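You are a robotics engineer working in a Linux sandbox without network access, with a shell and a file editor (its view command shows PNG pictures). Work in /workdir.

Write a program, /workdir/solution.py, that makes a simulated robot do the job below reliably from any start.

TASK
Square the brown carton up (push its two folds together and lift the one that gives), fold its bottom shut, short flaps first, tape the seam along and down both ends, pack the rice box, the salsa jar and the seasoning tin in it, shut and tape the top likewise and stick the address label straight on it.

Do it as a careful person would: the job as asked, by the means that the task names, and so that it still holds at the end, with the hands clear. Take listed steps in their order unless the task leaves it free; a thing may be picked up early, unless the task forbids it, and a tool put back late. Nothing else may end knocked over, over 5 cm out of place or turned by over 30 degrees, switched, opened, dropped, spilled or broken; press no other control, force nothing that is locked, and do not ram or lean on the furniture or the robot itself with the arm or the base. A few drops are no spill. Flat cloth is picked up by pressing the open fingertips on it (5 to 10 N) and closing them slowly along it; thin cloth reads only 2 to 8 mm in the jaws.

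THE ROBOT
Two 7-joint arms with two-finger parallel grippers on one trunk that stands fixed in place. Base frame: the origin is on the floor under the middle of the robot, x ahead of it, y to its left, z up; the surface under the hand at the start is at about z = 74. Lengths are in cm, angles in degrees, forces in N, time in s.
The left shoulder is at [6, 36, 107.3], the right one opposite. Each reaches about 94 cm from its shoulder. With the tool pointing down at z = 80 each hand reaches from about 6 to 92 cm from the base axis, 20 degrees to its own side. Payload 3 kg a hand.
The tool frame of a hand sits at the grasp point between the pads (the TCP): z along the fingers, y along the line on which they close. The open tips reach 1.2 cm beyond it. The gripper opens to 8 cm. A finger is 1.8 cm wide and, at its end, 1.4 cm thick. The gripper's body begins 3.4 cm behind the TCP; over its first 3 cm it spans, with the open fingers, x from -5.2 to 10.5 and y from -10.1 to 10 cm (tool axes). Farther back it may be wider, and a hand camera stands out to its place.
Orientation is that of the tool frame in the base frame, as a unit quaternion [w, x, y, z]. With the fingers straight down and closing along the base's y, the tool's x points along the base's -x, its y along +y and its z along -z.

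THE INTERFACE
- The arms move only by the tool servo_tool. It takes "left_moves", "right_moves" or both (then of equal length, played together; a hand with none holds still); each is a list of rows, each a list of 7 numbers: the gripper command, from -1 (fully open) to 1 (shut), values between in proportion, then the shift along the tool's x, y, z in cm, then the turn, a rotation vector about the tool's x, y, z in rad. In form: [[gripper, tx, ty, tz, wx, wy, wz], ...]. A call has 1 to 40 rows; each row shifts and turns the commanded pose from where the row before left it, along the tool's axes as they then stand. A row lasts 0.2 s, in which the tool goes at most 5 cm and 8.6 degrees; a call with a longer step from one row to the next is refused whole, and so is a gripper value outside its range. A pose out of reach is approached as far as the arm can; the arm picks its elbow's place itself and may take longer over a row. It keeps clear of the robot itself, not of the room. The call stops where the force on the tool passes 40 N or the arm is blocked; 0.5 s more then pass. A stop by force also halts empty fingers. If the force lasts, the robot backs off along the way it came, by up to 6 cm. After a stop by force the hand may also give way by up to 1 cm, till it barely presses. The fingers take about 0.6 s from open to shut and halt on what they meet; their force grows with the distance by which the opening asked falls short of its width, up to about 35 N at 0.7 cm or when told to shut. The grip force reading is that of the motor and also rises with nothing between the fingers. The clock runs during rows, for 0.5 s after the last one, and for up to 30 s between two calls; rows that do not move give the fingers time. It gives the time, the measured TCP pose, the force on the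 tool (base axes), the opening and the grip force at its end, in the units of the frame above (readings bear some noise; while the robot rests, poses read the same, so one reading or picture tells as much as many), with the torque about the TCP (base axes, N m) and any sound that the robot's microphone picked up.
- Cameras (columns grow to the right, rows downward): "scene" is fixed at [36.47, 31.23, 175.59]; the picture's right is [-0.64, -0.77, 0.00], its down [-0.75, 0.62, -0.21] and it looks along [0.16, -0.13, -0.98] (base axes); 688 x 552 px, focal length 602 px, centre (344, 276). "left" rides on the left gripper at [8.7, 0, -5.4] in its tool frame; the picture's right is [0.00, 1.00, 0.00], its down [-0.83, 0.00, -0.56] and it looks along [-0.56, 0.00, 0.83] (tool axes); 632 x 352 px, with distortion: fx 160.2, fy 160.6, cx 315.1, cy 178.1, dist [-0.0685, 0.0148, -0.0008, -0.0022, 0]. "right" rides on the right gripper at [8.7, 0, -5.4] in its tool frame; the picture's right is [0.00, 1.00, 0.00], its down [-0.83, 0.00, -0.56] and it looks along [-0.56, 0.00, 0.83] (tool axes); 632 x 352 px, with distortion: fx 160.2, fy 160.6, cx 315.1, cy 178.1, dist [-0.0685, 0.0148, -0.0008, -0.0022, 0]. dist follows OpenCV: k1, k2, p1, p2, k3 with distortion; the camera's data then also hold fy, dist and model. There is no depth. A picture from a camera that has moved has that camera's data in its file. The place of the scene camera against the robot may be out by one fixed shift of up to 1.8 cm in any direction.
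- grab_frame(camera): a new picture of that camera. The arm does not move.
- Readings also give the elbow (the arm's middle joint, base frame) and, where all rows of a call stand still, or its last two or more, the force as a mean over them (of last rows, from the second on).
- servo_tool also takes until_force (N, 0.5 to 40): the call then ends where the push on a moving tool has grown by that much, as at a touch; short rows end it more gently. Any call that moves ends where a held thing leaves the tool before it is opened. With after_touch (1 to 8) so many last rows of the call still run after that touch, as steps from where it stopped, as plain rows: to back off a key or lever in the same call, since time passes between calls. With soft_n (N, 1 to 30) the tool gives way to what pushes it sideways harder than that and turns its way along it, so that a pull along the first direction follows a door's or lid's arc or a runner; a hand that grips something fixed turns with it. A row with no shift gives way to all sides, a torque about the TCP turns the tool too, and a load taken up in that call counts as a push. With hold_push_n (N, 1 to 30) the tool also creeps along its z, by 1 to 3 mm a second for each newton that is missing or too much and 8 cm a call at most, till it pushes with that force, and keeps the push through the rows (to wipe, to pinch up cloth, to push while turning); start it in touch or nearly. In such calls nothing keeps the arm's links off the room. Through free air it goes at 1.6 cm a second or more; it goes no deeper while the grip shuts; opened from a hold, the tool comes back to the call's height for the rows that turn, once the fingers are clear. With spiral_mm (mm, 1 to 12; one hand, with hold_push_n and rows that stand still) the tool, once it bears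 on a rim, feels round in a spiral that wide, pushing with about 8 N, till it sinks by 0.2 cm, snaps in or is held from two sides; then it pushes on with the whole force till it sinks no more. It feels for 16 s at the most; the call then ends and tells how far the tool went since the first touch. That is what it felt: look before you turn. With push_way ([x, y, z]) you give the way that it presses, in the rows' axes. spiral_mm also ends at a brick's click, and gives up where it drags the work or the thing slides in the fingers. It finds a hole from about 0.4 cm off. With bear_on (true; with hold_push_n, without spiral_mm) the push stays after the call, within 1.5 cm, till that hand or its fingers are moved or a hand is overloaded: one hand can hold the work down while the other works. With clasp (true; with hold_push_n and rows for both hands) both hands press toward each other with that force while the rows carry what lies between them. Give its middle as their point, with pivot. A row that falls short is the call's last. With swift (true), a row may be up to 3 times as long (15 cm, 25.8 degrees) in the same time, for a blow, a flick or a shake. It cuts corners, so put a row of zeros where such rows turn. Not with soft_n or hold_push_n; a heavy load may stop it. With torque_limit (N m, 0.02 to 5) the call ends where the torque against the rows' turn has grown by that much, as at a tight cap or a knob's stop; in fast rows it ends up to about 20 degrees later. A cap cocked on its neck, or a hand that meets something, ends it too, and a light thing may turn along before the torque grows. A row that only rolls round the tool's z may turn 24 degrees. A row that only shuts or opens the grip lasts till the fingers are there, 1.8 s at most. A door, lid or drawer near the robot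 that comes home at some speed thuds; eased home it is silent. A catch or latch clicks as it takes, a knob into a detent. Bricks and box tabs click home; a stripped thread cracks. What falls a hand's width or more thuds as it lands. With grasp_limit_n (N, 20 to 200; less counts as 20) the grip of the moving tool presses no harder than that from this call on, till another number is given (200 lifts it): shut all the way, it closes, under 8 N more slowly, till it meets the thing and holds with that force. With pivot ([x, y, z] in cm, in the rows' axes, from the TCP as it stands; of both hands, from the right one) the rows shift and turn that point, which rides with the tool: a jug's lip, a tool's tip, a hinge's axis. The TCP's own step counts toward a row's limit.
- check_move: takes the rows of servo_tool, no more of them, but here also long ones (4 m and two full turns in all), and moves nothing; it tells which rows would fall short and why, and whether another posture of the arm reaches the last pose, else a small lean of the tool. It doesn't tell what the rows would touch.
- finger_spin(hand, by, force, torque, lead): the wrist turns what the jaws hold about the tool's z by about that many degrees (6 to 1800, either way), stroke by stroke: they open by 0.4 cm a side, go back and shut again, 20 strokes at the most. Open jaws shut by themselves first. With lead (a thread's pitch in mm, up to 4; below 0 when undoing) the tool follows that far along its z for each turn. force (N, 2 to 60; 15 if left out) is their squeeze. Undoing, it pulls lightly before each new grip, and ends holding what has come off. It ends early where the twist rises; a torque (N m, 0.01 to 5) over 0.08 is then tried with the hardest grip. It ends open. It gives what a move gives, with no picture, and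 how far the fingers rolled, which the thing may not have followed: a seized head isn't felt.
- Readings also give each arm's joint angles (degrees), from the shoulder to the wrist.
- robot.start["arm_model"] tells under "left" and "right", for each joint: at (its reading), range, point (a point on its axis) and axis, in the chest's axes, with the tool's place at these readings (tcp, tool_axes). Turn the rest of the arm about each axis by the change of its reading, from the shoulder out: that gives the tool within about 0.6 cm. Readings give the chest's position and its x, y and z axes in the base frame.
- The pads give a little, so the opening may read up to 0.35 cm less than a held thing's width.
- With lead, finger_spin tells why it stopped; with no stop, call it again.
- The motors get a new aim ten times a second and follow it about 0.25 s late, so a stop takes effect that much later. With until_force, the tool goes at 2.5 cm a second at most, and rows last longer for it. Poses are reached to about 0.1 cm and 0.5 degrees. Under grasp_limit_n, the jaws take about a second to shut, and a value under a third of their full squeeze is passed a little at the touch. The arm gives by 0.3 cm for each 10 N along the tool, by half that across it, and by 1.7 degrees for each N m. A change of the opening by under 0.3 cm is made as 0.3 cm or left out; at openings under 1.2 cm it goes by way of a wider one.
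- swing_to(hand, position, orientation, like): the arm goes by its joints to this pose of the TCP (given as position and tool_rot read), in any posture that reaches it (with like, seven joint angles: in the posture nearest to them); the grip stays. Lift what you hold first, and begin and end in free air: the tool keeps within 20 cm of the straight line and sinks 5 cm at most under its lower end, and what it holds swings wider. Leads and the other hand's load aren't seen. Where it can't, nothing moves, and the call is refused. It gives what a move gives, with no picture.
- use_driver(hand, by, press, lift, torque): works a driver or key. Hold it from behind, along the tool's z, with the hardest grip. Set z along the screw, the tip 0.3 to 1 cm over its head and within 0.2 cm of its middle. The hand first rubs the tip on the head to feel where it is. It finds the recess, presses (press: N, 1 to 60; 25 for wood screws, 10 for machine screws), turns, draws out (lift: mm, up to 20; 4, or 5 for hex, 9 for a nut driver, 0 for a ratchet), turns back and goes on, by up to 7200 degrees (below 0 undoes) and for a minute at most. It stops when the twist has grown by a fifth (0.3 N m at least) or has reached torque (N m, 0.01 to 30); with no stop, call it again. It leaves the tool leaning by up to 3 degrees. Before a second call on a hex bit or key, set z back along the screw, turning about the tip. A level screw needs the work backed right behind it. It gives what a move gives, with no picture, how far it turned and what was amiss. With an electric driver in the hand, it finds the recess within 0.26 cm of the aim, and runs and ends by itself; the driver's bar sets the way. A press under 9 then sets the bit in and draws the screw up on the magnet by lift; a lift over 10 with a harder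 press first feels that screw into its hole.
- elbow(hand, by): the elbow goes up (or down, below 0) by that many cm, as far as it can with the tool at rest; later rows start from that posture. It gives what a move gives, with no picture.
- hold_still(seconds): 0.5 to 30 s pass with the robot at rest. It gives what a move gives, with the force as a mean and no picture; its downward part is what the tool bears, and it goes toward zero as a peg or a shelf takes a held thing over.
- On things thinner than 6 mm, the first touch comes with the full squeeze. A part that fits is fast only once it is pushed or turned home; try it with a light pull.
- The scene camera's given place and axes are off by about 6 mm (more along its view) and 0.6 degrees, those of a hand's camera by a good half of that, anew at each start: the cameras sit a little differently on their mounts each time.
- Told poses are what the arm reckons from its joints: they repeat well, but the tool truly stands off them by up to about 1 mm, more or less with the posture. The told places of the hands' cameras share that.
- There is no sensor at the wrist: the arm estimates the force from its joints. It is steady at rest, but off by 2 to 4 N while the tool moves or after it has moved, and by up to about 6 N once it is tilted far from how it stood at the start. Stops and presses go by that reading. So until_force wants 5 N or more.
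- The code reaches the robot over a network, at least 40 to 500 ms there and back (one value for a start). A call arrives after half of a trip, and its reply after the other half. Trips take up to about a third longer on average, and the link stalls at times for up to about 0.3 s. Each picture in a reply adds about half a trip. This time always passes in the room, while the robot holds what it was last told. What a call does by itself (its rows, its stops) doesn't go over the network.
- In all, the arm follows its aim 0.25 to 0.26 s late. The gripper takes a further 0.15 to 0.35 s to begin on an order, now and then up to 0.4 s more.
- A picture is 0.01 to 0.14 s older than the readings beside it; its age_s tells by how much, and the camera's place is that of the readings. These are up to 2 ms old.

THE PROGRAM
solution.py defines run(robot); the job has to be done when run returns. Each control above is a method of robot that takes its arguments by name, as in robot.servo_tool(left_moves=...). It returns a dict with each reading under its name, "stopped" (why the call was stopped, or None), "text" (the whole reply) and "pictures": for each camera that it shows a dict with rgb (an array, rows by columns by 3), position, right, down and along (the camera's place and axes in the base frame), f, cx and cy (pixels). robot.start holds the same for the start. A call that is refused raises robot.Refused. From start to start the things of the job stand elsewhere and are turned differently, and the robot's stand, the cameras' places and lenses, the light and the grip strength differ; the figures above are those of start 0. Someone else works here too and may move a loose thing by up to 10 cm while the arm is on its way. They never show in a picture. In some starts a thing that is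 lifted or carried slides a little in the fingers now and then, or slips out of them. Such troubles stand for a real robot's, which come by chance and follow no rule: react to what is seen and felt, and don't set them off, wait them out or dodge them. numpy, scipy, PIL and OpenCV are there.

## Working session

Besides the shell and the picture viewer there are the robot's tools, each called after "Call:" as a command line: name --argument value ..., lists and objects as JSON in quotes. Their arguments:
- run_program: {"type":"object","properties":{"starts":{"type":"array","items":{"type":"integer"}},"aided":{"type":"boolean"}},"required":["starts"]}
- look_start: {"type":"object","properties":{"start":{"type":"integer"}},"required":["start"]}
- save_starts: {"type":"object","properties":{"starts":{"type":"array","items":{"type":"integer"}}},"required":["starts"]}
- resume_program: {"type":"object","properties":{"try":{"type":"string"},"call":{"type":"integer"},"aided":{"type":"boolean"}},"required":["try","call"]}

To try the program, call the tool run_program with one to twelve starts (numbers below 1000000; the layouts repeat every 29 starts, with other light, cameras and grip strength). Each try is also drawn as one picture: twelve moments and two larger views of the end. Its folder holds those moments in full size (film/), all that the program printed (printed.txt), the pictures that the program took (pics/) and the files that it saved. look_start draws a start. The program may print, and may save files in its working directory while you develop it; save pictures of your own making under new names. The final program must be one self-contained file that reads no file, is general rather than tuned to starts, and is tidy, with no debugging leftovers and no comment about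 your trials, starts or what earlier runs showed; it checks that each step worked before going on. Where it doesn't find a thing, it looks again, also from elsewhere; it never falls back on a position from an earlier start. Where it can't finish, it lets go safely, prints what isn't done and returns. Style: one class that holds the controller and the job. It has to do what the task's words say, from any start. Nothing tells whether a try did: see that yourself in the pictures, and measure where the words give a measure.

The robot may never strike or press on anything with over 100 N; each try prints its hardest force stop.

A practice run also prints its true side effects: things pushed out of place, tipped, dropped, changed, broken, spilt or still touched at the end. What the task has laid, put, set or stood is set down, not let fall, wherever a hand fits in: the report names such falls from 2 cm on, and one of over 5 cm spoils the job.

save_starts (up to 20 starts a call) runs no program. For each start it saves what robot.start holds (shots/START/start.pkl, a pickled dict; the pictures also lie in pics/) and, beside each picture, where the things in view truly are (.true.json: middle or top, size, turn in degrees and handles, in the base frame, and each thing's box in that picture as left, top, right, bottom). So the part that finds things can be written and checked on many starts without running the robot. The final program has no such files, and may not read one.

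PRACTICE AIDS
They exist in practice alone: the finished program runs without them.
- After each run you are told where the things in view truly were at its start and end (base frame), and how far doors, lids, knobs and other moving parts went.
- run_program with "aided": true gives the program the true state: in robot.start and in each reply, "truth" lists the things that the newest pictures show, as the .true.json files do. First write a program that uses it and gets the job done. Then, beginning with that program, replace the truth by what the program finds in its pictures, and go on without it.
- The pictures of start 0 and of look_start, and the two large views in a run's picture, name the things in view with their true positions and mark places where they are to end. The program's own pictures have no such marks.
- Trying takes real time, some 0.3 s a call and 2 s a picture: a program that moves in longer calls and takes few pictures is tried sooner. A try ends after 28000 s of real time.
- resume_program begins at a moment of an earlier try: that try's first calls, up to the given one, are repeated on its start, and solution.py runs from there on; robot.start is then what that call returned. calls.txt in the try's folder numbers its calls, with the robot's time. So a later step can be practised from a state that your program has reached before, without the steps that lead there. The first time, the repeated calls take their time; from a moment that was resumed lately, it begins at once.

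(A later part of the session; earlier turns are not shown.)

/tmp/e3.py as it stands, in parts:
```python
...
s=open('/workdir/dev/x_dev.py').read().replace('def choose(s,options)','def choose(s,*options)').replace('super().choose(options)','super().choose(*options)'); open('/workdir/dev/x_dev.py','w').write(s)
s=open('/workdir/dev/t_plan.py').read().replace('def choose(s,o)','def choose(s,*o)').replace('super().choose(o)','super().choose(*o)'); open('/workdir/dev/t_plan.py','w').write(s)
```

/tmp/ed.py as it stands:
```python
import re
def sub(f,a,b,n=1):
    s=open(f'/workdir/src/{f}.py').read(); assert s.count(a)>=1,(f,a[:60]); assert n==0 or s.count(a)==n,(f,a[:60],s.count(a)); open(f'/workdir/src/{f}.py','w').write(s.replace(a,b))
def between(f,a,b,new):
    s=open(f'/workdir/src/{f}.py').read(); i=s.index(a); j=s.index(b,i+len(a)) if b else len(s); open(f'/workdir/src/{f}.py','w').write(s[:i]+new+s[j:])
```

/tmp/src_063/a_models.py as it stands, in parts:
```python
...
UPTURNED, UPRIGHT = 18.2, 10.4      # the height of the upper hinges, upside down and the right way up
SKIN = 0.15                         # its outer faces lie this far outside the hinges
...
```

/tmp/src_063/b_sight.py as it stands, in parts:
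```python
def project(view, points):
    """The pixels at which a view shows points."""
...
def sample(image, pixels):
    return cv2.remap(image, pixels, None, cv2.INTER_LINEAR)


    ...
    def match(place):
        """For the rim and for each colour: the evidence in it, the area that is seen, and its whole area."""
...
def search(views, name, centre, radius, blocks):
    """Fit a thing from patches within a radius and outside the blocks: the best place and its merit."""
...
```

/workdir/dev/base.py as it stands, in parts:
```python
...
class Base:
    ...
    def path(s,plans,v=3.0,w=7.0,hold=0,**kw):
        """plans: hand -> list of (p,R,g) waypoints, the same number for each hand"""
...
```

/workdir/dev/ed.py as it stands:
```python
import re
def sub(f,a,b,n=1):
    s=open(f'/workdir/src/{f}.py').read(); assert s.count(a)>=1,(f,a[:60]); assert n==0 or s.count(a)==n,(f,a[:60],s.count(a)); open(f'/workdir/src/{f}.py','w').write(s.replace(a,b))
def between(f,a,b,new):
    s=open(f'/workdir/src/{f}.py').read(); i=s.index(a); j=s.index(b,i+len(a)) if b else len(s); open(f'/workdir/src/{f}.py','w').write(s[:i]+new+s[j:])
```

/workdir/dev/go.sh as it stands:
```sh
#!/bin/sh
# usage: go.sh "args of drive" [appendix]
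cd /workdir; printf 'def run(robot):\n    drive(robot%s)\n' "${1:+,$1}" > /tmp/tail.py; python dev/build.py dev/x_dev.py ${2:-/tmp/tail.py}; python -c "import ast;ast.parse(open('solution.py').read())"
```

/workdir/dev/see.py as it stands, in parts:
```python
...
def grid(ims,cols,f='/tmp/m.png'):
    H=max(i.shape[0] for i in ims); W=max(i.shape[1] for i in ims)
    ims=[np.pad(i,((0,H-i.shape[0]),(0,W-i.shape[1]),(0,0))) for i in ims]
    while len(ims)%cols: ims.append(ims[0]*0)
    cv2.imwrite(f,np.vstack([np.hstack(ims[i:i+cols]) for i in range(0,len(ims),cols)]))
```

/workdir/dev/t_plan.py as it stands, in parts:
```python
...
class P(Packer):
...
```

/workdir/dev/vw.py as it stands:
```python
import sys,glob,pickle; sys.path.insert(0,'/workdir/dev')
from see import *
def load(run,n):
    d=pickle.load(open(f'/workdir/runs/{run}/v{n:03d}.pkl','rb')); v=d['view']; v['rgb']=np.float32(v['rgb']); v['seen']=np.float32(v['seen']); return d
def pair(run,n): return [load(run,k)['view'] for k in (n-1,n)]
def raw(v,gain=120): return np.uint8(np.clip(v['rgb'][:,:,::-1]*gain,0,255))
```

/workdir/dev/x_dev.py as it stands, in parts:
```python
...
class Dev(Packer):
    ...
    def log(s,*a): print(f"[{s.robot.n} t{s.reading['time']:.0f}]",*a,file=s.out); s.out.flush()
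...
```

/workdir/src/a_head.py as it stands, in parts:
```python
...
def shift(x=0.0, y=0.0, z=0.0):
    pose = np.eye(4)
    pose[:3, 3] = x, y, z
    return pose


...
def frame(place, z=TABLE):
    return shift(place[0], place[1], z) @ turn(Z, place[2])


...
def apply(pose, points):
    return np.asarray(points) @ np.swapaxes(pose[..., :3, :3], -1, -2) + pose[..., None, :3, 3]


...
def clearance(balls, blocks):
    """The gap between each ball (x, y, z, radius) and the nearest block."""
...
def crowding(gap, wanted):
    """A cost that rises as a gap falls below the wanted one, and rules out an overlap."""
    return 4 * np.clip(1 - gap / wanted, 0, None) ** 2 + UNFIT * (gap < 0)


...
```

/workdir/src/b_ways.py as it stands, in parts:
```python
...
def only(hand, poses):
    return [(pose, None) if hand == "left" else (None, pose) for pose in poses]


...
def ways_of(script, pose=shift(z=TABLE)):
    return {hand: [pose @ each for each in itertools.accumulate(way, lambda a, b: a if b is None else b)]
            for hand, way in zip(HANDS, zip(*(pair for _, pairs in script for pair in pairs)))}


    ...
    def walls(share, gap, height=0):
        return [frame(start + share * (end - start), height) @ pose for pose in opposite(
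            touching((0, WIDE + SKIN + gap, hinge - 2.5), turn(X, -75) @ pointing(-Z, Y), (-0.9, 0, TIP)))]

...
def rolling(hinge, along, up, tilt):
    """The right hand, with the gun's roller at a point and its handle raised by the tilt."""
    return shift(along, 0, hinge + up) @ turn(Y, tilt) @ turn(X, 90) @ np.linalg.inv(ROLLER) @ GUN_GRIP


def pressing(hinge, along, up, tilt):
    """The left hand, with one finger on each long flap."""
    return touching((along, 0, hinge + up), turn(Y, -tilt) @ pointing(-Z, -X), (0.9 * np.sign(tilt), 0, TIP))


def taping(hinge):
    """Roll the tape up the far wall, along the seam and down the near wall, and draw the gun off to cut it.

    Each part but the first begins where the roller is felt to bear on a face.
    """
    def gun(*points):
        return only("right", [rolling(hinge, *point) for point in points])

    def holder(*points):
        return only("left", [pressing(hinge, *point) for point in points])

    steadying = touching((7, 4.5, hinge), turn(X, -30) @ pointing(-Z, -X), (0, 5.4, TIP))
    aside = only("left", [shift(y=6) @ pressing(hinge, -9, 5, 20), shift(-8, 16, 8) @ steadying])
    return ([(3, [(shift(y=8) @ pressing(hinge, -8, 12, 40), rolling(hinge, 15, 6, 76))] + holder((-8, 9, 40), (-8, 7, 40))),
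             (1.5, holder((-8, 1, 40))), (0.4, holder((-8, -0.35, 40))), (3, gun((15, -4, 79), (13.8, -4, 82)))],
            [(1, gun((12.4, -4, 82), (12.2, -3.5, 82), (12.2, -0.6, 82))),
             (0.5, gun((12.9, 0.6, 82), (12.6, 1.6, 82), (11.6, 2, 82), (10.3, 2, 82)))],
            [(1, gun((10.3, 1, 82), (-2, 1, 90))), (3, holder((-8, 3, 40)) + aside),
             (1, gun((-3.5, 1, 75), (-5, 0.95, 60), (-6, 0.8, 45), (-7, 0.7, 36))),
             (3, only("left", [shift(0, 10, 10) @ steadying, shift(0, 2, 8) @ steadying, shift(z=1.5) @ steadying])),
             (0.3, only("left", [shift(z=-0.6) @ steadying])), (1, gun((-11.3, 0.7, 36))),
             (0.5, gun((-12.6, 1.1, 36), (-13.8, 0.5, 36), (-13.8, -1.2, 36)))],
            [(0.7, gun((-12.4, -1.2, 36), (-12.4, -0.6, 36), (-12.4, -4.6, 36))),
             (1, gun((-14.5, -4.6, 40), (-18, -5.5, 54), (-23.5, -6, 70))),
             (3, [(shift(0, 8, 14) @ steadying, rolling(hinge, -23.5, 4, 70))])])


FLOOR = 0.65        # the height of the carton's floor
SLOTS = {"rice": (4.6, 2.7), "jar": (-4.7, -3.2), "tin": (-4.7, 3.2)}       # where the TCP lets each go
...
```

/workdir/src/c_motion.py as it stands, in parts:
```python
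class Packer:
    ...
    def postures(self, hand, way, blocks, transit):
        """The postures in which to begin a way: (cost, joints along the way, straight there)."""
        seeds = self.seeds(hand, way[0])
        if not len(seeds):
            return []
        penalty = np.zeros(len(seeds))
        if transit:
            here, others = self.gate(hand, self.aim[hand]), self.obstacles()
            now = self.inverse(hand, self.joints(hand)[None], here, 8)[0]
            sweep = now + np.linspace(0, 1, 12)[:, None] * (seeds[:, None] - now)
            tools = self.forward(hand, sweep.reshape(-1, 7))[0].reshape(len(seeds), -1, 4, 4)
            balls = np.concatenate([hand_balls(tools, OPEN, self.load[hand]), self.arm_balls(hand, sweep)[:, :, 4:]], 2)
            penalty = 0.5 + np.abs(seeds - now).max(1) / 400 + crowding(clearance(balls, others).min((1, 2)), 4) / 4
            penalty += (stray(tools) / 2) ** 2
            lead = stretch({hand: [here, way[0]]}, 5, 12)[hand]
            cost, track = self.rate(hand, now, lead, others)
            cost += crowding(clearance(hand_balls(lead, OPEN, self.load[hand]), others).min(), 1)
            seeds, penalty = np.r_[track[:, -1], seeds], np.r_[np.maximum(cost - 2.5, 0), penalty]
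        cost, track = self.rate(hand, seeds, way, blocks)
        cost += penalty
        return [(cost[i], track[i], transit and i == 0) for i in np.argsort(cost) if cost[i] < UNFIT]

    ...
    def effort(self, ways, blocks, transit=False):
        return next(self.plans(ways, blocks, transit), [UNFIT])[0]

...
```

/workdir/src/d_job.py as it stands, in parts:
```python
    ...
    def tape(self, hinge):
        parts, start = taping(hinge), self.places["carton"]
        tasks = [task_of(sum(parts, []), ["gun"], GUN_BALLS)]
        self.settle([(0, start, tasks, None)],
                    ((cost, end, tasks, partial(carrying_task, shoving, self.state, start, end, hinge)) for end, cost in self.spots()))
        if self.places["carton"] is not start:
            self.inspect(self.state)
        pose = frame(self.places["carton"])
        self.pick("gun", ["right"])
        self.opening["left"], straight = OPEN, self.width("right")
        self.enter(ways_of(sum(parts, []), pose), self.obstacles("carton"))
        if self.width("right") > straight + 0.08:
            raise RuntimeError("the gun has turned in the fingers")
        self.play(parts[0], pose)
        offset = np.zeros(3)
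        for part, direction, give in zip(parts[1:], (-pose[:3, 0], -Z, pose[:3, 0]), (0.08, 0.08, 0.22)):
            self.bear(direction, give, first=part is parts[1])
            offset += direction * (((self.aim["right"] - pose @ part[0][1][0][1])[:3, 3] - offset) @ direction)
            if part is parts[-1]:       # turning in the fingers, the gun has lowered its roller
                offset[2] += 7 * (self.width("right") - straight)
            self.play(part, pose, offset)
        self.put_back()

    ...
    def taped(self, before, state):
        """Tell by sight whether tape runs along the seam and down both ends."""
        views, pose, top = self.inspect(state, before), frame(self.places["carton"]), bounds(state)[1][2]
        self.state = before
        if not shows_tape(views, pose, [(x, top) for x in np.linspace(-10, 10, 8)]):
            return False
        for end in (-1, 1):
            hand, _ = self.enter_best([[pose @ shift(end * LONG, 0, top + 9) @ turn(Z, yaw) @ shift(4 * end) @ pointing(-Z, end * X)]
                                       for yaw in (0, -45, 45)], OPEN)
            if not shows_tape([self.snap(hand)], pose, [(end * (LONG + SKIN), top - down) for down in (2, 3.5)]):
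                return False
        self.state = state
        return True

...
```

View /tmp/o.png

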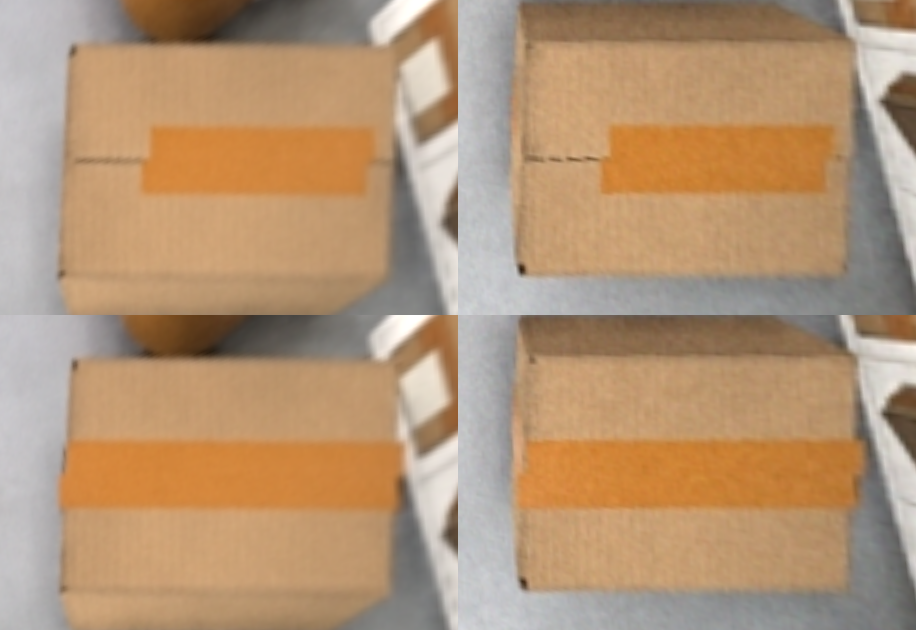

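View /tmp/m.png

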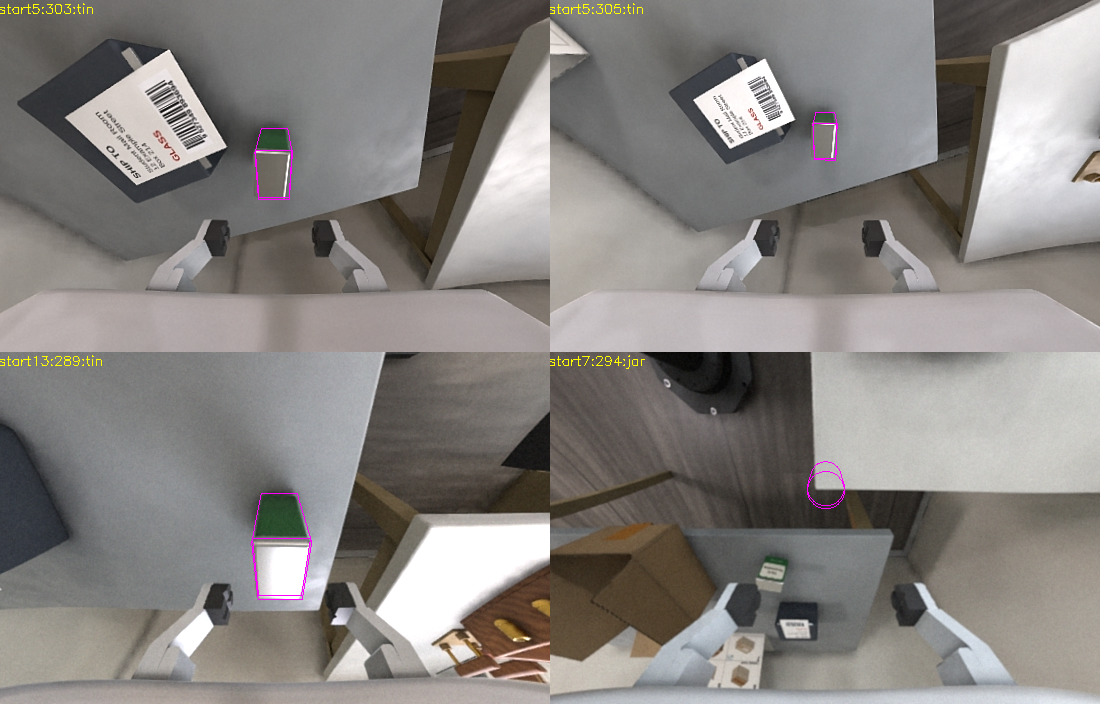

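```bash
cd /workdir; W=200 dev/lg 077_start10 1 | sed -n 1,16p; W=200 dev/lg 077_start11 4 5 | sed -n 1,22p | grep -v " mv \| see "
```

```text
[13 t29] STEP 1 square the carton up
[13 t29] chose [0.0, ([43.2, 19.8, -6.3]), None] 1s
[17 t32] see flat [43.2 19.8 -6.3] 0.85 moved [0. 0. 0.] [44.2, 28.1, 74.2] yaw -97.0 tilt 0 baW178 leW2
[20 t43] mv l [45.5 41.1 77.4] F[-0.2 0.6 0.6] w4.0 r [40.9 -1.4 77.5] F[-0.2 1.3 8.1] w4.0
[22 t43] see flat [43.7 20.2 -4.9] 0.38 moved [0.6 0.5 1.4] [44.2, 28.1, 74.2] yaw -97.0 tilt 0 baW178 leW2 riW2
[23 t45] >> stopped in row 3 (right hand): the force on the tool passed its limit at 46 N (the readings are from after the
[24 t47] >> stopped in row 5 (right hand): the force on the tool passed its limit at 42 N (the readings are from after the
[24 t47] mv l [45.5 41.1 75.4] F[-0.1 -0.5 -0.7] w4.0 r [41.1 -0.9 77.3] F[0.7 2. 1.4] w4.0
[24 t47] TROUBLE RuntimeError('stopped in row 5 (right hand): the force on the tool passed its limit at 42 N (the readings are from after the stop); the commanded pose ['square', 'perform', 'play', 'm
 l [45.5 41.1 75.4] F[-0.1 -0.5 -0.7] q[-1 22 -4 153 14 6 -114.] | r [41.1 -0.9 77.3] F[0.7 2 1.4] q[40 26 4 135 -1 20 -39.] gap 22.2 9 33
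[32 t58] see flat [43.2 19.8 -6.2] 0.85 moved [0. 0. 0.1] [44.2, 28.1, 74.2] yaw -97.0 tilt 0 baW178 leW2 riW2
[32 t58] merits tall=0.16 flat=0.85
[32 t58] NOT DONE
[32 t58] chose [0.0, ([43.2, 19.8, -6.2]), None] 1s
[36 t61] see flat [43.2 19.8 -6.3] 0.86 moved [0. 0. -0.1] [44.2, 28.1, 74.2] yaw -97.0 tilt 0 baW178 leW2 riW2
[37 t67] swing left [58. -50. -51. 137. -37. 82. -71.] off 0.0
[66 t148] STEP 4 tape its bottom
[66 t148] chose [0, ([52. , 14. , -0.2]), None] 0s
[66 t148] chose ['right', ([-1. , 0. , -0.3, -4. , -1.7, 2.6]), 2.2, 4.6] 0s
[69 t153] swing right [17. -23. -3. 140. -3. 49. 5.] off 0.0
[80 t169] TROUBLE RuntimeError('it is out of reach') ['tape', 'enter']
 l [36.1 42 114.9] F[-0.8 0.2 -0.1] q[-137 62 144 146 -32 91 24.] | r [52 -25.4 111.9] F[0.6 2 -4.9] q[16 -23 -2 139 -2 49 4.] gap 48.2 15 10
[80 t169] holding gun True 2.2 grip 35.2
[83 t175] swing right [86. -52. -59. 135. -53. 70. 41.] off 4.0
[86 t178] holding gun True 2.2 grip 35.3
[94 t192] swing left [-86. 66. 122. 122. -44. 108. 56.] off 2.0
[98 t193] merits bottom taped=0.88 bottom folded=0.90
```

```bash
cd /workdir; for s in 2 7 8 15 4 5 6 11 13; do echo "== $s"; grep -h "felt\|tape?\|heard\|STEP 4\|STEP 12\|STEP 13\|STEP 5" runs/077_start$s/log.txt | sed '/STEP 13/,$d' | python -c "
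import sys,re
o=''
for l in sys.stdin:
    n=re.match(r'\[(\d+)',l)[1]
    if 'STEP' in l: o+='\n'+l.split()[3]+':' if ' 5 ' not in l else ''
    elif 'felt' in l: w=l.split(); o+=f' [{n}:{w[3]} {w[-3]}N w{w[-1]}]'
    elif 'heard' in l: o+=' '+''.join(x[0].upper() for x in re.findall('rip|snap|thud',l))
    else: o+=' '+('ok' if 'True' in l else 'NO'+re.search(r'\? \[\s*(\S+)',l)[1]+'\n   ')
print(o.strip())"; done
```

```text
== 2
4: [117:1.2 7.0N w2.21] [124:1.0 7.8N w2.2] R [140:1.8 6.9N w2.2] R S NO-10.
    R [198:1.2 5.3N w2.2] R R [207:1.4 11.3N w2.2] RR RR R R [221:1.4 7.1N w2.2] R S ok ok ok
12: R [432:0.8 5.3N w2.2] R R [442:1.6 8.6N w2.2] RR RRR R R R [458:1.8 7.1N w2.2] RSR S ok ok ok
== 7
4: [95:1.2 6.6N w2.2] [102:1.0 8.4N w2.2] R [115:1.2 7.1N w2.2] R S NO-10.
    R [157:1.2 4.4N w2.2] R R [165:1.2 9.3N w2.2] RR RR R R R [180:1.6 7.3N w2.2] RR S ok ok ok
== 8
4: NO-10.
    NO-10.
    R [187:1.6 2.8N w2.18] R R [195:1.2 6.6N w2.18] RR RR R R [211:1.8 7.1N w2.2] R S ok ok ok
12: R [426:1.4 4.0N w2.18] R R [434:1.2 11.5N w2.18] RR RRR R R [447:1.2 6.6N w2.18] R S ok ok NO11.8
    R [509:1.4 4.0N w2.18] R R [517:1.2 9.2N w2.18] RR RRR R R [531:1.4 6.6N w2.2] R S ok ok NO11.8
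    R [593:1.4 4.5N w2.18] R R [601:1.2 7.3N w2.18] RR RRR R R R [619:2.2 6.5N w2.27] RR S ok ok NO11.8
    R [681:1.4 4.5N w2.18] R R [688:1.0 7.3N w2.18] RR RRR R R R [707:2.4 7.0N w2.27] RR S ok ok NO11.8
== 15
4: R [112:1.8 5.4N w2.26] SR [120:1.2 12.5N w2.2] RR RR R [145:3.6 5.6N w2.45] S ok NO-11.8
    R [226:1.8 4.8N w2.24] SR [233:1.0 7.8N w2.2] RR RR R [256:3.2 4.9N w2.43] S ok NO-11.8
    [309:1.2 6.7N w2.2] R [317:1.2 10.4N w2.2] RR RRR R [332:1.6 6.8N w2.26] S ok NO-11.8
    R [386:1.4 4.3N w2.2] SR [394:1.2 12.8N w2.2] RR RR R [416:3.0 5.0N w2.43] S ok NO-11.8
== 4
4: R [129:1.4 4.8N w2.2] R R [136:1.0 7.5N w2.2] RR RR R R [159:3.2 3.9N w2.45] R S ok ok ok
12: R [372:1.2 4.4N w2.2] R R [380:1.2 9.8N w2.2] RR RRR R R [401:2.8 5.2N w2.44] R S ok ok ok
== 5
4: R [122:1.2 5.8N w2.18] R R [130:1.2 10.0N w2.18] RR RR R R R [156:3.8 6.5N w2.42] RR S ok ok ok
== 6
T
4: R [145:1.6 5.7N w2.19] R R [155:1.6 9.5N w2.19] RR RR R R R [172:2.0 7.2N w2.19] R S ok ok ok
== 11
4: NO-10.
    R [126:1.0 3.3N w2.2] R R [134:1.2 11.3N w2.2] RR RR R R R [153:2.4 6.5N w2.27] R S ok ok ok
12: R [399:1.4 4.3N w2.2] R R [407:1.2 11.5N w2.2] RR RRR R R [421:1.4 6.5N w2.2] R S ok ok ok
== 13
4: R [122:1.8 4.1N w2.2] R R [129:1.0 7.5N w2.2] RR RR R R [144:1.6 7.6N w2.2] R S ok ok ok
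12: R [428:1.2 4.3N w2.2] R R [436:1.2 7.8N w2.2] RR RRR R R [451:1.6 6.9N w2.2] R S ok ok ok
```

```bash
cd /workdir; for s in 2 7 15; do echo == $s; W=150 dev/lg 077_start$s 3 5 | grep "see bottom\|chose \[(\|^\[[0-9]* t[0-9]*\] mv l.*F.* w[0-9.]*$" | grep -v " r \[" | head -9; done; W=150 dev/lg 077_start15 4 5 | grep -v "swing\|see gun" | sed -n '16,42p'
```

```text
== 2
[90 t182] see bottom folded [60. 13.5 -0.8] 0.88 moved [-0.5 -0.2 -0.4] [60.7, 22.0, 87.1] yaw 180.0 tilt 90 baB46 baW92 frB46 frT1 leB89 leW88 riB89 
[109 t214] mv l [52. 13.5 94.9] F[1.6 -1.8 8.9] w7.99
[110 t216] mv l [52. 13.5 93.9] F[3.7 -0.8 17.8] w7.88
[126 t241] mv l [59.3 30. 104.] F[1. -1.5 -3.1] w7.97
[128 t250] mv l [67. 13.8 97.4] F[0.8 1.4 -1.2] w7.97
[129 t252] mv l [67. 13.8 96.] F[1.6 0.8 13.1] w7.88
[157 t294] see bottom folded [60.3 17.7 9.7] 0.87 moved [0.3 4.2 10.5] [59.5, 26.1, 87.1] yaw -170.0 tilt 90 baB53 baT-1 baW92 frB53 frT2 leB89 leW88 
[157 t294] chose [(0.7085722414818526), ([62., 10., -6.]), (18.2,)] 1s
[171 t324] see bottom folded [62. 9.7 -6.7] 0.86 moved [-0. -0.3 -0.7] [63.5, 18.1, 87.1] yaw 174.0 tilt 90 baB53 baT2 baW92 frB53 leB89 leW88 riB89 r
== 7
[67 t158] see bottom folded [57.7 15.6 -0.7] 0.90 moved [-0.6 -0. 0.] [58.4, 23.9, 87.1] yaw 179.0 tilt 90 baB46 baW92 frB46 frT1 leB89 leW88 riB89 ri
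[87 t195] mv l [49.6 15.7 95.] F[1. -1.8 6.5] w8.0
[88 t197] mv l [49.6 15.8 93.9] F[1.7 -0.1 12.4] w7.9
[104 t224] mv l [56.9 32. 104.] F[0.7 -0.4 -1.] w8.0
[106 t233] mv l [64.7 16. 97.4] F[0.9 -0.6 -2.1] w8.0
[107 t236] mv l [64.8 16. 95.9] F[-3.1 -3.1 12.1] w7.9
[131 t276] see bottom folded [57.7 19. 9.4] 0.88 moved [0. 3.3 10.1] [56.7, 27.5, 87.1] yaw -170.0 tilt 90 baB53 baT-1 baW92 frB53 frT2 leB90 leW88 ri
[149 t312] mv l [49.8 17.6 94.9] F[1.1 -0.6 5.8] w7.97
[150 t313] mv l [49.8 17.6 93.8] F[3.1 0.6 14.4] w7.9
== 15
[81 t188] see bottom folded [58.3 -25.8 12.] 0.83 moved [-0.2 -0.1 0.7] [56.8, -17.8, 87.1] yaw -169.0 tilt 90 baB46 baW90 frB46 leB87 leW90 riB87 riW
[101 t229] mv l [50.5 -27.5 95.2] F[2.1 -2.5 8.6] w7.96
[102 t231] mv l [50.5 -27.6 94.] F[0.9 -2.1 13.8] w7.87
[122 t260] mv l [54. -9.9 104.] F[-0.6 -1.7 0.7] w8.0
[124 t268] mv l [65.1 -24. 97.5] F[-0.6 -0.9 -1.] w8.0
[125 t271] mv l [65.1 -23.9 96.] F[-0.8 -1.5 9.7] w7.88
[163 t322] see bottom taped [58.4 -25.1 14.1] 0.84 moved [0.1 0.7 2.1] [56.6, -17.1, 87.1] yaw -166.0 tilt 90 baB90 baW90 frB90 frT2 leB90 leW90 riB90
[215 t406] mv l [50.6 -27.1 94.8] F[1.2 -1.7 0.1] w8.0
[216 t408] mv l [50.6 -27.1 93.9] F[2.2 -2. 10.4] w8.0
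[114 t247] mv r [68.6 -22.9 112.8] F[-1.7 3.9 0.3] w2.2
[119 t252] >> heard: snap, rip 
[120 t253] felt 1.2 [-0.2, 1.2, 0.7, 1.7, 5.7] 12.5 w 2.2
[121 t256] >> heard: rip, rip 
[121 t256] mv r [59.2 -24.9 111.6] F[0.4 4.4 15.5] w2.2
[122 t260] mv l [54. -9.9 104.] F[-0.6 -1.7 0.7] w8.0
[123 t265] >> heard: rip, rip 
[123 t265] mv r [38.5 -29.4 106.3] F[-0.8 4.3 6.7] w2.22
[124 t268] mv l [65.1 -24. 97.5] F[-0.6 -0.9 -1.] w8.0
[125 t271] mv l [65.1 -23.9 96.] F[-0.8 -1.5 9.7] w7.88
[126 t273] >> heard: rip 
[126 t273] mv r [34.2 -30.3 106.3] F[-4.5 3.5 6.9] w2.22
[127 t276] mv r [31.8 -30.8 104.3] F[-2. 3.8 -0.8] w2.2
[145 t294] felt 3.6 [4.2, 5.0, 4.4, 5.7, 5.2, 5.6] 5.6 w 2.45
[146 t296] mv r [35.3 -30.1 102.6] F[-3.5 4. 1.2] w2.47
[147 t299] >> heard: snap 
[147 t299] mv r [34. -30.4 106.] F[-2.3 2.6 -1.6] w2.2
[148 t301] mv l [63.4 -16.1 109.9] F[0.2 -1.6 -0.4] w8.0 r [34.1 -30.4 116.] F[-3. 4. -0.9] w2.2
[151 t306] holding gun True 2.2 grip 20.9
[152 t308] mv r [35.1 -64.8 79.] F[1.2 -1.1 -2.8] w2.2
[153 t311] mv r [35.1 -64.8 76.5] F[0.3 0.8 -0.3] w2.2
[155 t314] mv r [35.1 -64.8 76.7] F[0.3 1.5 2.7] w4.6
[163 t322] see bottom taped [58.4 -25.1 14.1] 0.84 moved [0.1 0.7 2.1] [56.6, -17.1, 87.1] yaw -166.0 tilt 90 baB90 baW90 frB90 frT2 leB90 leW90 riB90
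[163 t322] merits bottom taped=0.84 bottom folded=0.81
[163 t322] tape? [-10. 18.3] True
[168 t330] mv r [43.6 -28.9 101.3] F[-2.3 -0.5 1.5] w8.0
[169 t330] tape? [-11.8 16.3] False
```

```bash
cd /workdir
cat > /tmp/ed1.py <<'E'
from ed import *
W,M,J='b_ways','c_motion','d_job'
between(W,"    return ([(3, [(shift(y=8)","FLOOR = 0.65",'''    return ([(3, [(shift(y=6) @ pressing(hinge, -8, 12, 40), shift(y=-8) @ rolling(hinge, 10, 11, 62)),
                  (pressing(hinge, -8, 9, 40), rolling(hinge, 15, 8, 72))] + holder((-8, 7, 40))),
             (1.5, holder((-8, 1, 40))), (0.4, holder((-8, -0.35, 40))), (3, gun((15, -4, 79), (13.8, -4, 82)))],
            [(1, gun((12.4, -4, 82), (12.2, -3.5, 82), (12.2, -0.6, 82))),
             (0.5, gun((12.9, 0.6, 82), (12.6, 1.6, 82), (11.6, 2, 82), (10.3, 2, 82)))],
            [(1, gun((10.3, 1, 82), (-2, 1, 90))), (3, holder((-8, 3, 40)) + aside),
             (1, gun((-3.5, 1, 75), (-5, 0.95, 60), (-6, 0.8, 45), (-7, 0.7, 36))),
             (3, only("left", [shift(0, 10, 10) @ steadying, shift(0, 2, 8) @ steadying, shift(z=1.5) @ steadying])),
             (0.3, only("left", [shift(z=-0.6) @ steadying])), (1, gun((-11.3, 0.7, 36))),
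             (0.5, gun((-12.6, 1.1, 33), (-13.8, 0.5, 28), (-13.8, -1.2, LOW)))],
            [(0.7, gun((-12.4, -1.2, LOW), (-12.4, -0.6, LOW), (-12.4, -4.6, LOW))),
             (1, gun((-14.5, -4.6, 36), (-18, -5.5, 54), (-23.5, -6, 70))),
             (3, [(shift(0, 8, 14) @ steadying, rolling(hinge, -23.5, 4, 70))])])


import os; LOW = float(os.environ.get("LOW", 20))
''')
sub(M,"crowding(clearance(balls, others).min((1, 2)), 4) / 4","crowding(clearance(balls, others).min((1, 2)), 4) / 2")
E
dev/py /tmp/ed1.py; cat > dev/t_tape.py <<'E'
from t_why import *
def f(a):
    hinge,y=a; s=P(0); sc=sum(taping(hinge),[])
    return [''.join('.' if e>=10 else f'{e:.0f}'[-1] for e in (s.effort(ways_of(sc,frame((x,y,yaw))),[]) for yaw in (-24,-12,-6,0,6,12,24))) for x in (46,50,54,58,62,66,70)]
if __name__=='__main__':
  with Pool(2) as p:
    ys=(20,14,8,0,-10,-24)
    for y,r,q in zip(ys,p.map(f,[(UPTURNED,y) for y in ys]),p.map(f,[(UPRIGHT,y) for y in ys])): print(f'{y:3d} |',' '.join(r),' || ',' '.join(q))
E
for l in 36 24 16; do echo $l; LOW=$l timeout 550 dev/py dev/t_tape.py; done
```

```text
36
 20 | .....72 4...422 4...21. ...43.. ....... ....... .......  ||  ......3 ....433 ....31. ...33.. ....... ....... .......
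 14 | 3....21 3...211 4...102 5..201. ...13.. ..2.... .......  ||  .....32 ....311 ....212 ...212. ...14.. ..3.... .......
  8 | 3...413 ....111 4..2001 ...1003 ..2112. ..12... .4.....  ||  ....423 ....211 ...3112 ...2114 ..3113. ..12... .3.....
  0 | ....... 4..4... ...1222 ..21111 .31000. .2001.. ..1....  ||  ....... ...4... ..42222 ..21111 ..1111. .2101.. .21....
-10 | ....... ....... ......2 .31...1 .111213 .21111. ...5...  ||  ....... ....... ......2 .32...1 .111111 .11111. ...4...
-24 | ......3 ......1 .....21 .....11 ....415 ....... .......  ||  ......2 ......1 .....21 .....11 ....312 ....... .......
24
 20 | .....72 4....22 4...31. ....3.. ....... ....... .......  ||  ......3 ....433 ....31. ...33.. ....... ....... .......
 14 | 3....21 ....311 4...202 5..311. ...13.. ..3.... .......  ||  .....32 ....311 ....212 ...212. ...14.. ..3.... .......
  8 | 3....2. ....211 4..3111 ...2003 ..3112. ..22... .4.....  ||  .....23 ....311 ...4112 ...2114 ..3113. ..12... .3.....
  0 | ....... 5..6... ...22.. ..31111 ..1101. .2001.. ..1....  ||  ....... ....... ...3232 ..31111 ..2111. .3101.. .21....
-10 | ....... ....... ......2 .3....1 .111213 .31111. ...5...  ||  ....... ....... ......2 .3....1 .212111 .21111. ...4...
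-24 | ......3 ......1 .....21 .....11 ....415 ....... .......  ||  ......2 ......1 .....21 .....11 ....312 ....... .......
16
 20 | ......2 4....32 4...31. ....3.. ....... ....... .......  ||  ......3 ....433 ....31. ...43.. ....... ....... .......
 14 | 3....32 .....11 4...202 ....11. ...23.. ....... .......  ||  .....42 ....321 ....212 ...312. ...14.. ..3.... .......
  8 | 3...... ....312 4...111 ...2013 ...112. ..22... .......  ||  .....33 ....422 ...5212 ...2114 ..3113. ..12... .3.....
  0 | ....... 4...... ...3... ..42221 ..2111. ..101.. ..1....  ||  ....... ....... ...4..2 ..42211 ..2111. .3101.. .21....
-10 | ....... ....... ......2 ......1 .222.23 .31111. ...5...  ||  ....... ....... ......2 ......1 .322111 .21111. ...4...
-24 | ......3 ......1 ......1 .....11 ....415 ....... .......  ||  ......2 ......1 .....21 .....11 ....312 ....... .......
```

```bash
cd /workdir; cat > dev/walls.py <<'E'
from vw import *
import re
# walls.py run... : rectified end walls of each tape check
ims=[]
for run in sys.argv[1:]:
    for n,x in re.findall(r'\[(\d+) t\d+\]\s+tape\? \[\s*(-?11\.8)[^\n]*',open(f'/workdir/runs/{run}/log.txt').read())[:int(os.environ.get('N',4))]:
        d=load(run,int(n)); v=d['view']; pose=frame(d['places']['carton']); top=UPTURNED if 'bottom' in d['state'] else UPRIGHT
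        ys,zs=np.meshgrid(np.arange(-7,7,.08),np.arange(1.5,-8,-.08))
        im=sample(v['rgb'],project(v,apply(pose,np.dstack([np.full_like(ys,float(x)),ys,zs+top]))))
        im=np.ascontiguousarray(np.uint8(np.clip(im*130/np.median(im[...,0]),0,255))[...,::-1])
        for z in range(0,8): cv2.line(im,(0,int((1.5+z)/.08)),(10,int((1.5+z)/.08)),(255,255,255))
        cv2.putText(im,f"{run.split('start')[1]}:{n} {'far' if float(x)>0 else 'near'}",(14,11),0,0.4,(0,255,255),1); ims.append(im)
grid(ims,6)
E
sed -i '1a import os' dev/walls.py; dev/py dev/walls.py 077_start{2,4,8,11,13,15}
```

```text
(no output)
```

View /tmp/m.png

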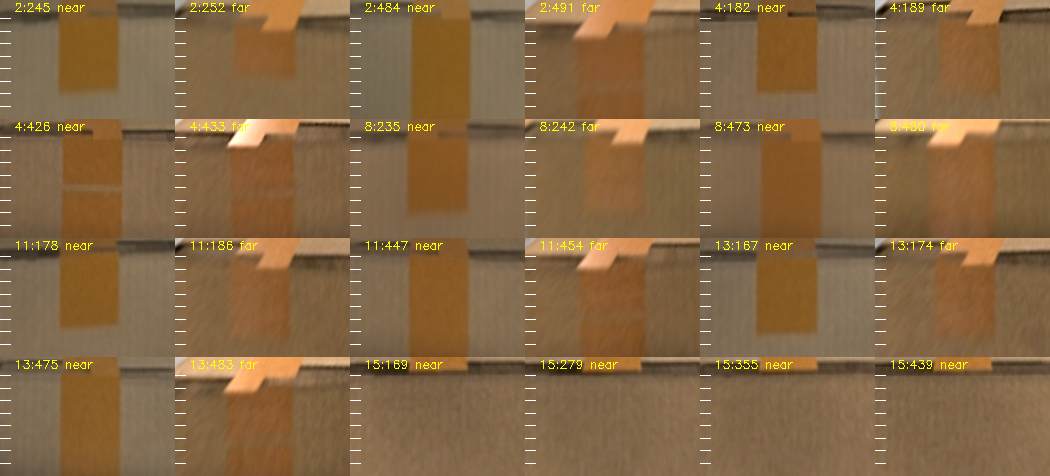

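```bash
cd /workdir; cat > /tmp/a.py <<'E'
import sys; sys.path.insert(0,'/workdir/dev')
from vw import *
import re
yes,no=[],[]
for f in sorted(glob.glob('runs/07[07]_*/log.txt')):
    run=f.split('/')[1]
    for n,x,r in re.findall(r'\[(\d+) t\d+\]\s+tape\? \[\s*(-?1[10]\.\d?)[^\]]*\] (\w+)',open(f).read()):
        x=float(x); ds=[load(run,int(n)-k) for k in ((0,1) if x==-10 else (0,))]; d=ds[0]; pose=frame(d['places']['carton']); top=(UPTURNED if 'bottom' in d['state'] else UPRIGHT)+SKIN
        line=[(x,top-k) for k in (1.2,2.2,3.2)] if x!=-10 else [(a,top) for a in np.linspace(-10.5,10.5,15)]
        pts=np.array([apply(pose,[(a,y,z) for y in (-1.2,-.6,.6,1.2,-5.5,-4.5,4.5,5.5)]) for a,z in line]); o=[]
        for ch in ((0,2),(0,1)):
            b=-9
            for d in ds:
                rgb=sample(d['view']['rgb'],project(d['view'],pts))+.02; t=np.log(rgb[...,ch[0]]/rgb[...,ch[1]]); b=np.maximum(b,np.median(t[:,:4],1)-np.median(t[:,4:],1))
            o.append(b.min())
        (yes if r=='True' else no).append((round(float(o[0]),2),round(float(o[1]),2),run[1:3]+'_'+run[9:]+':'+n,x))
print(sorted(yes)[:8],len(yes)); print(sorted(no)[::-1][:12],len(no))
E
dev/py /tmp/a.py
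```

```text
[(0.2, 0.12, '77_6:202', 11.8), (0.26, 0.13, '77_7:210', 11.8), (0.27, 0.13, '77_2:491', 11.8), (0.29, 0.14, '77_11:454', 11.8), (0.29, 0.14, '77_8:242', 11.8), (0.3, 0.14, '70_1:612', 11.8), (0.31, 0.13, '77_11:186', 11.8), (0.31, 0.16, '77_13:483', 11.8)] 64
[(0.19, 0.12, '77_8:480', 11.8), (0.17, 0.11, '77_8:564', 11.8), (0.16, 0.11, '77_8:740', 11.8), (0.15, 0.11, '77_8:652', 11.8), (0.03, 0.0, '77_2:157', -10.0), (0.02, 0.01, '70_12:171', -10.0), (0.0, 0.0, '77_7:131', -10.0), (0.0, -0.0, '77_15:355', -11.8), (-0.0, 0.0, '70_1:180', -10.0), (0.0, -0.01, '77_15:279', -11.8), (-0.01, -0.01, '70_1:534', -10.0), (-0.01, -0.01, '70_10:309', -11.8)] 25
```

```bash
cd /workdir; cat > /tmp/ed1.py <<'E'
from ed import *
W,M,J,S='b_ways','c_motion','d_job','b_sight'
sub(W,'''import os; LOW = float(os.environ.get("LOW", 20))
''','')
sub(W,"LOW))","17))",0); sub(W,"LOW)","17)",0)
sub(W,"(12.2, -3.5, 82), (12.2, -0.6, 82)","(12.1, -3.6, 82), (11.7, -0.6, 82)")
sub(W,"[(1, gun((12.4, -4, 82)","[(0.7, gun((12.4, -4, 82)")
sub(W,"(-12.4, -0.6, 17), (-12.4, -4.6, 17)","(-12.4, -0.6, 17), (-12.1, -4.6, 17)")
sub(S,"> 0.22","> 0.09")
sub(J,"np.linspace(-10, 10, 8)","np.linspace(-10.5, 10.5, 15)")
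sub(J,"for down in (2, 3.5)","for down in (1.2, 2.2, 3.2)")
sub(J,"(0.08, 0.08, 0.22)","(0.15, 0.08, 0.2)")
E
dev/py /tmp/ed1.py; cat > dev/tl <<'E'
#!/bin/sh
# tl run... : short form of the taping passes
for r in "$@"; do echo "== $r"; sed '/STEP 13/,$d' /workdir/runs/$r/log.txt | grep "felt\|tape?\|heard\|STEP 4\|STEP 12" | python -c "
import sys,re
o=''
for l in sys.stdin:
    n=re.match(r'\[(\d+)',l)[1]
    if 'STEP' in l: o+='\n'+l.split()[3]+':'
    elif 'felt' in l: w=l.split(); o+=f' [{n}:{w[3]} {w[-3]}N w{w[-1]}]'
    elif 'heard' in l: o+=' '+''.join(x[0].upper() for x in re.findall('rip|snap|thud',l))
    else: o+=' '+('ok' if 'True' in l else 'NO'+re.search(r'\? \[\s*(\S+)',l)[1]+'\n   ')
print(o.strip())"; done
E
chmod +x dev/tl; grep -n "17)" src/b_ways.py; dev/go.sh "('077_start15',4),4"
```

```text
238:             (0.5, gun((-12.6, 1.1, 33), (-13.8, 0.5, 28), (-13.8, -1.2, 17)))],
239:            [(0.7, gun((-12.4, -1.2, 17), (-12.4, -0.6, 17), (-12.1, -4.6, 17))),
```

Call:
resume_program --try "077_start15" --call 81 --aided true

```text
start 15: the program ran to its end; ended at 334 s after 92 calls; force stops 0; side effects: none; picture: runs/078_start15/film.png
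truly, at the start (base frame, cm): rice box middle [83.7, 5.5, 77.6], turned -152.0 degrees; brown carton inside top [61.9, -20.1, 82.3], turned -116.0 degrees; salsa jar middle [33.9, -43.3, 77.5], turned -112.0 degrees; seasoning tin middle [84.8, -29.3, 77.7], turned -70.0 degrees; address label middle [89.6, -13.5, 81.5], turned -98.0 degrees; brown carton back bottom flap middle [50.7, -32.4, 75.1], turned to 0.0 degrees (shut 90.0, open 0.0); brown carton left bottom flap middle [59.6, -15.1, 74.8], turned to 0.0 degrees (shut 90.0, open 0.0); brown carton front bottom flap middle [57.7, -18.1, 74.2], turned to 0.0 degrees (shut 90.0, open 0.0); brown carton back wall middle [58.8, -36.5, 75.1], turned to 178.0 degrees (shut 90.0, open 0.0); brown carton left wall middle [67.5, -19.0, 74.8], turned to 2.0 degrees (shut 90.0, open 0.0)
truly, at the end (base frame, cm): brown carton middle [56.6, -17.5, 87.1], turned -168.0 degrees; rice box middle [83.7, 5.5, 77.6], turned -152.0 degrees; brown carton inside top [58.4, -25.5, 91.6], turned -168.0 degrees; salsa jar middle [33.9, -43.3, 77.5], turned -112.0 degrees; seasoning tin middle [84.8, -29.3, 77.7], turned -70.0 degrees; address label middle [89.6, -13.5, 81.5], turned -98.0 degrees; brown carton left bottom flap middle [65.8, -23.9, 91.8], turned to 90.0 degrees (shut 90.0, open 0.0); brown carton left wall middle [69.8, -23.0, 87.1], turned to 89.8 degrees (shut 90.0, open 0.0); brown carton back bottom flap middle [59.2, -29.5, 92.2], turned to 90.0 degrees (shut 90.0, open 0.0); brown carton front bottom flap middle [57.5, -21.4, 92.2], turned to 90.3 degrees (shut 90.0, open 0.0); brown carton back wall middle [60.1, -33.5, 87.1], turned to 90.2 degrees (shut 90.0, open 0.0); brown carton left top flap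 middle [69.8, -23.0, 78.4], turned to -0.1 degrees (shut 90.0, open 0.0); brown carton right bottom flap middle [50.9, -27.1, 91.8], turned to 90.0 degrees (shut 90.0, open 0.0); brown carton back top flap middle [60.0, -33.4, 78.0], turned to 0.4 degrees (shut 90.0, open 0.0); brown carton front top flap middle [56.7, -17.6, 78.0], turned to 1.8 degrees (shut 90.0, open 0.0); brown carton right wall middle [46.9, -27.9, 87.1], turned to 89.8 degrees (shut 90.0, open 0.0)
truly, parts that move: brown carton back bottom flap turns from 90 (shut) to 0 (open) degrees: 0 at the start, 0 to 90.3 on the way, 90 at the end; brown carton left bottom flap turns from 90 (shut) to 0 (open) degrees: 0 at the start, 0 to 163.9 on the way, 90 at the end; brown carton front bottom flap turns from 90 (shut) to 0 (open) degrees: 0 at the start, 0 to 90.3 on the way, 90.3 at the end; brown carton back wall turns from 90 (shut) to 0 (open) degrees: 178 at the start, 45 to 178 on the way, 90.2 at the end; brown carton left wall turns from 90 (shut) to 0 (open) degrees: 2 at the start, 2 to 135 on the way, 89.8 at the end; brown carton left top flap turns from 90 (shut) to 0 (open) degrees: 0 at the start, -0.2 to 0 on the way, -0.1 at the end; brown carton front top flap turns from 90 (shut) to 0 (open) degrees: 0 at the start, -0.4 to 1.8 on the way, 1.8 at the end; brown carton back top flap turns from 90 (shut) to 0 (open) degrees: 0 at the start, -0.5 to 1.3 on the way, 0.4 at the end
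```

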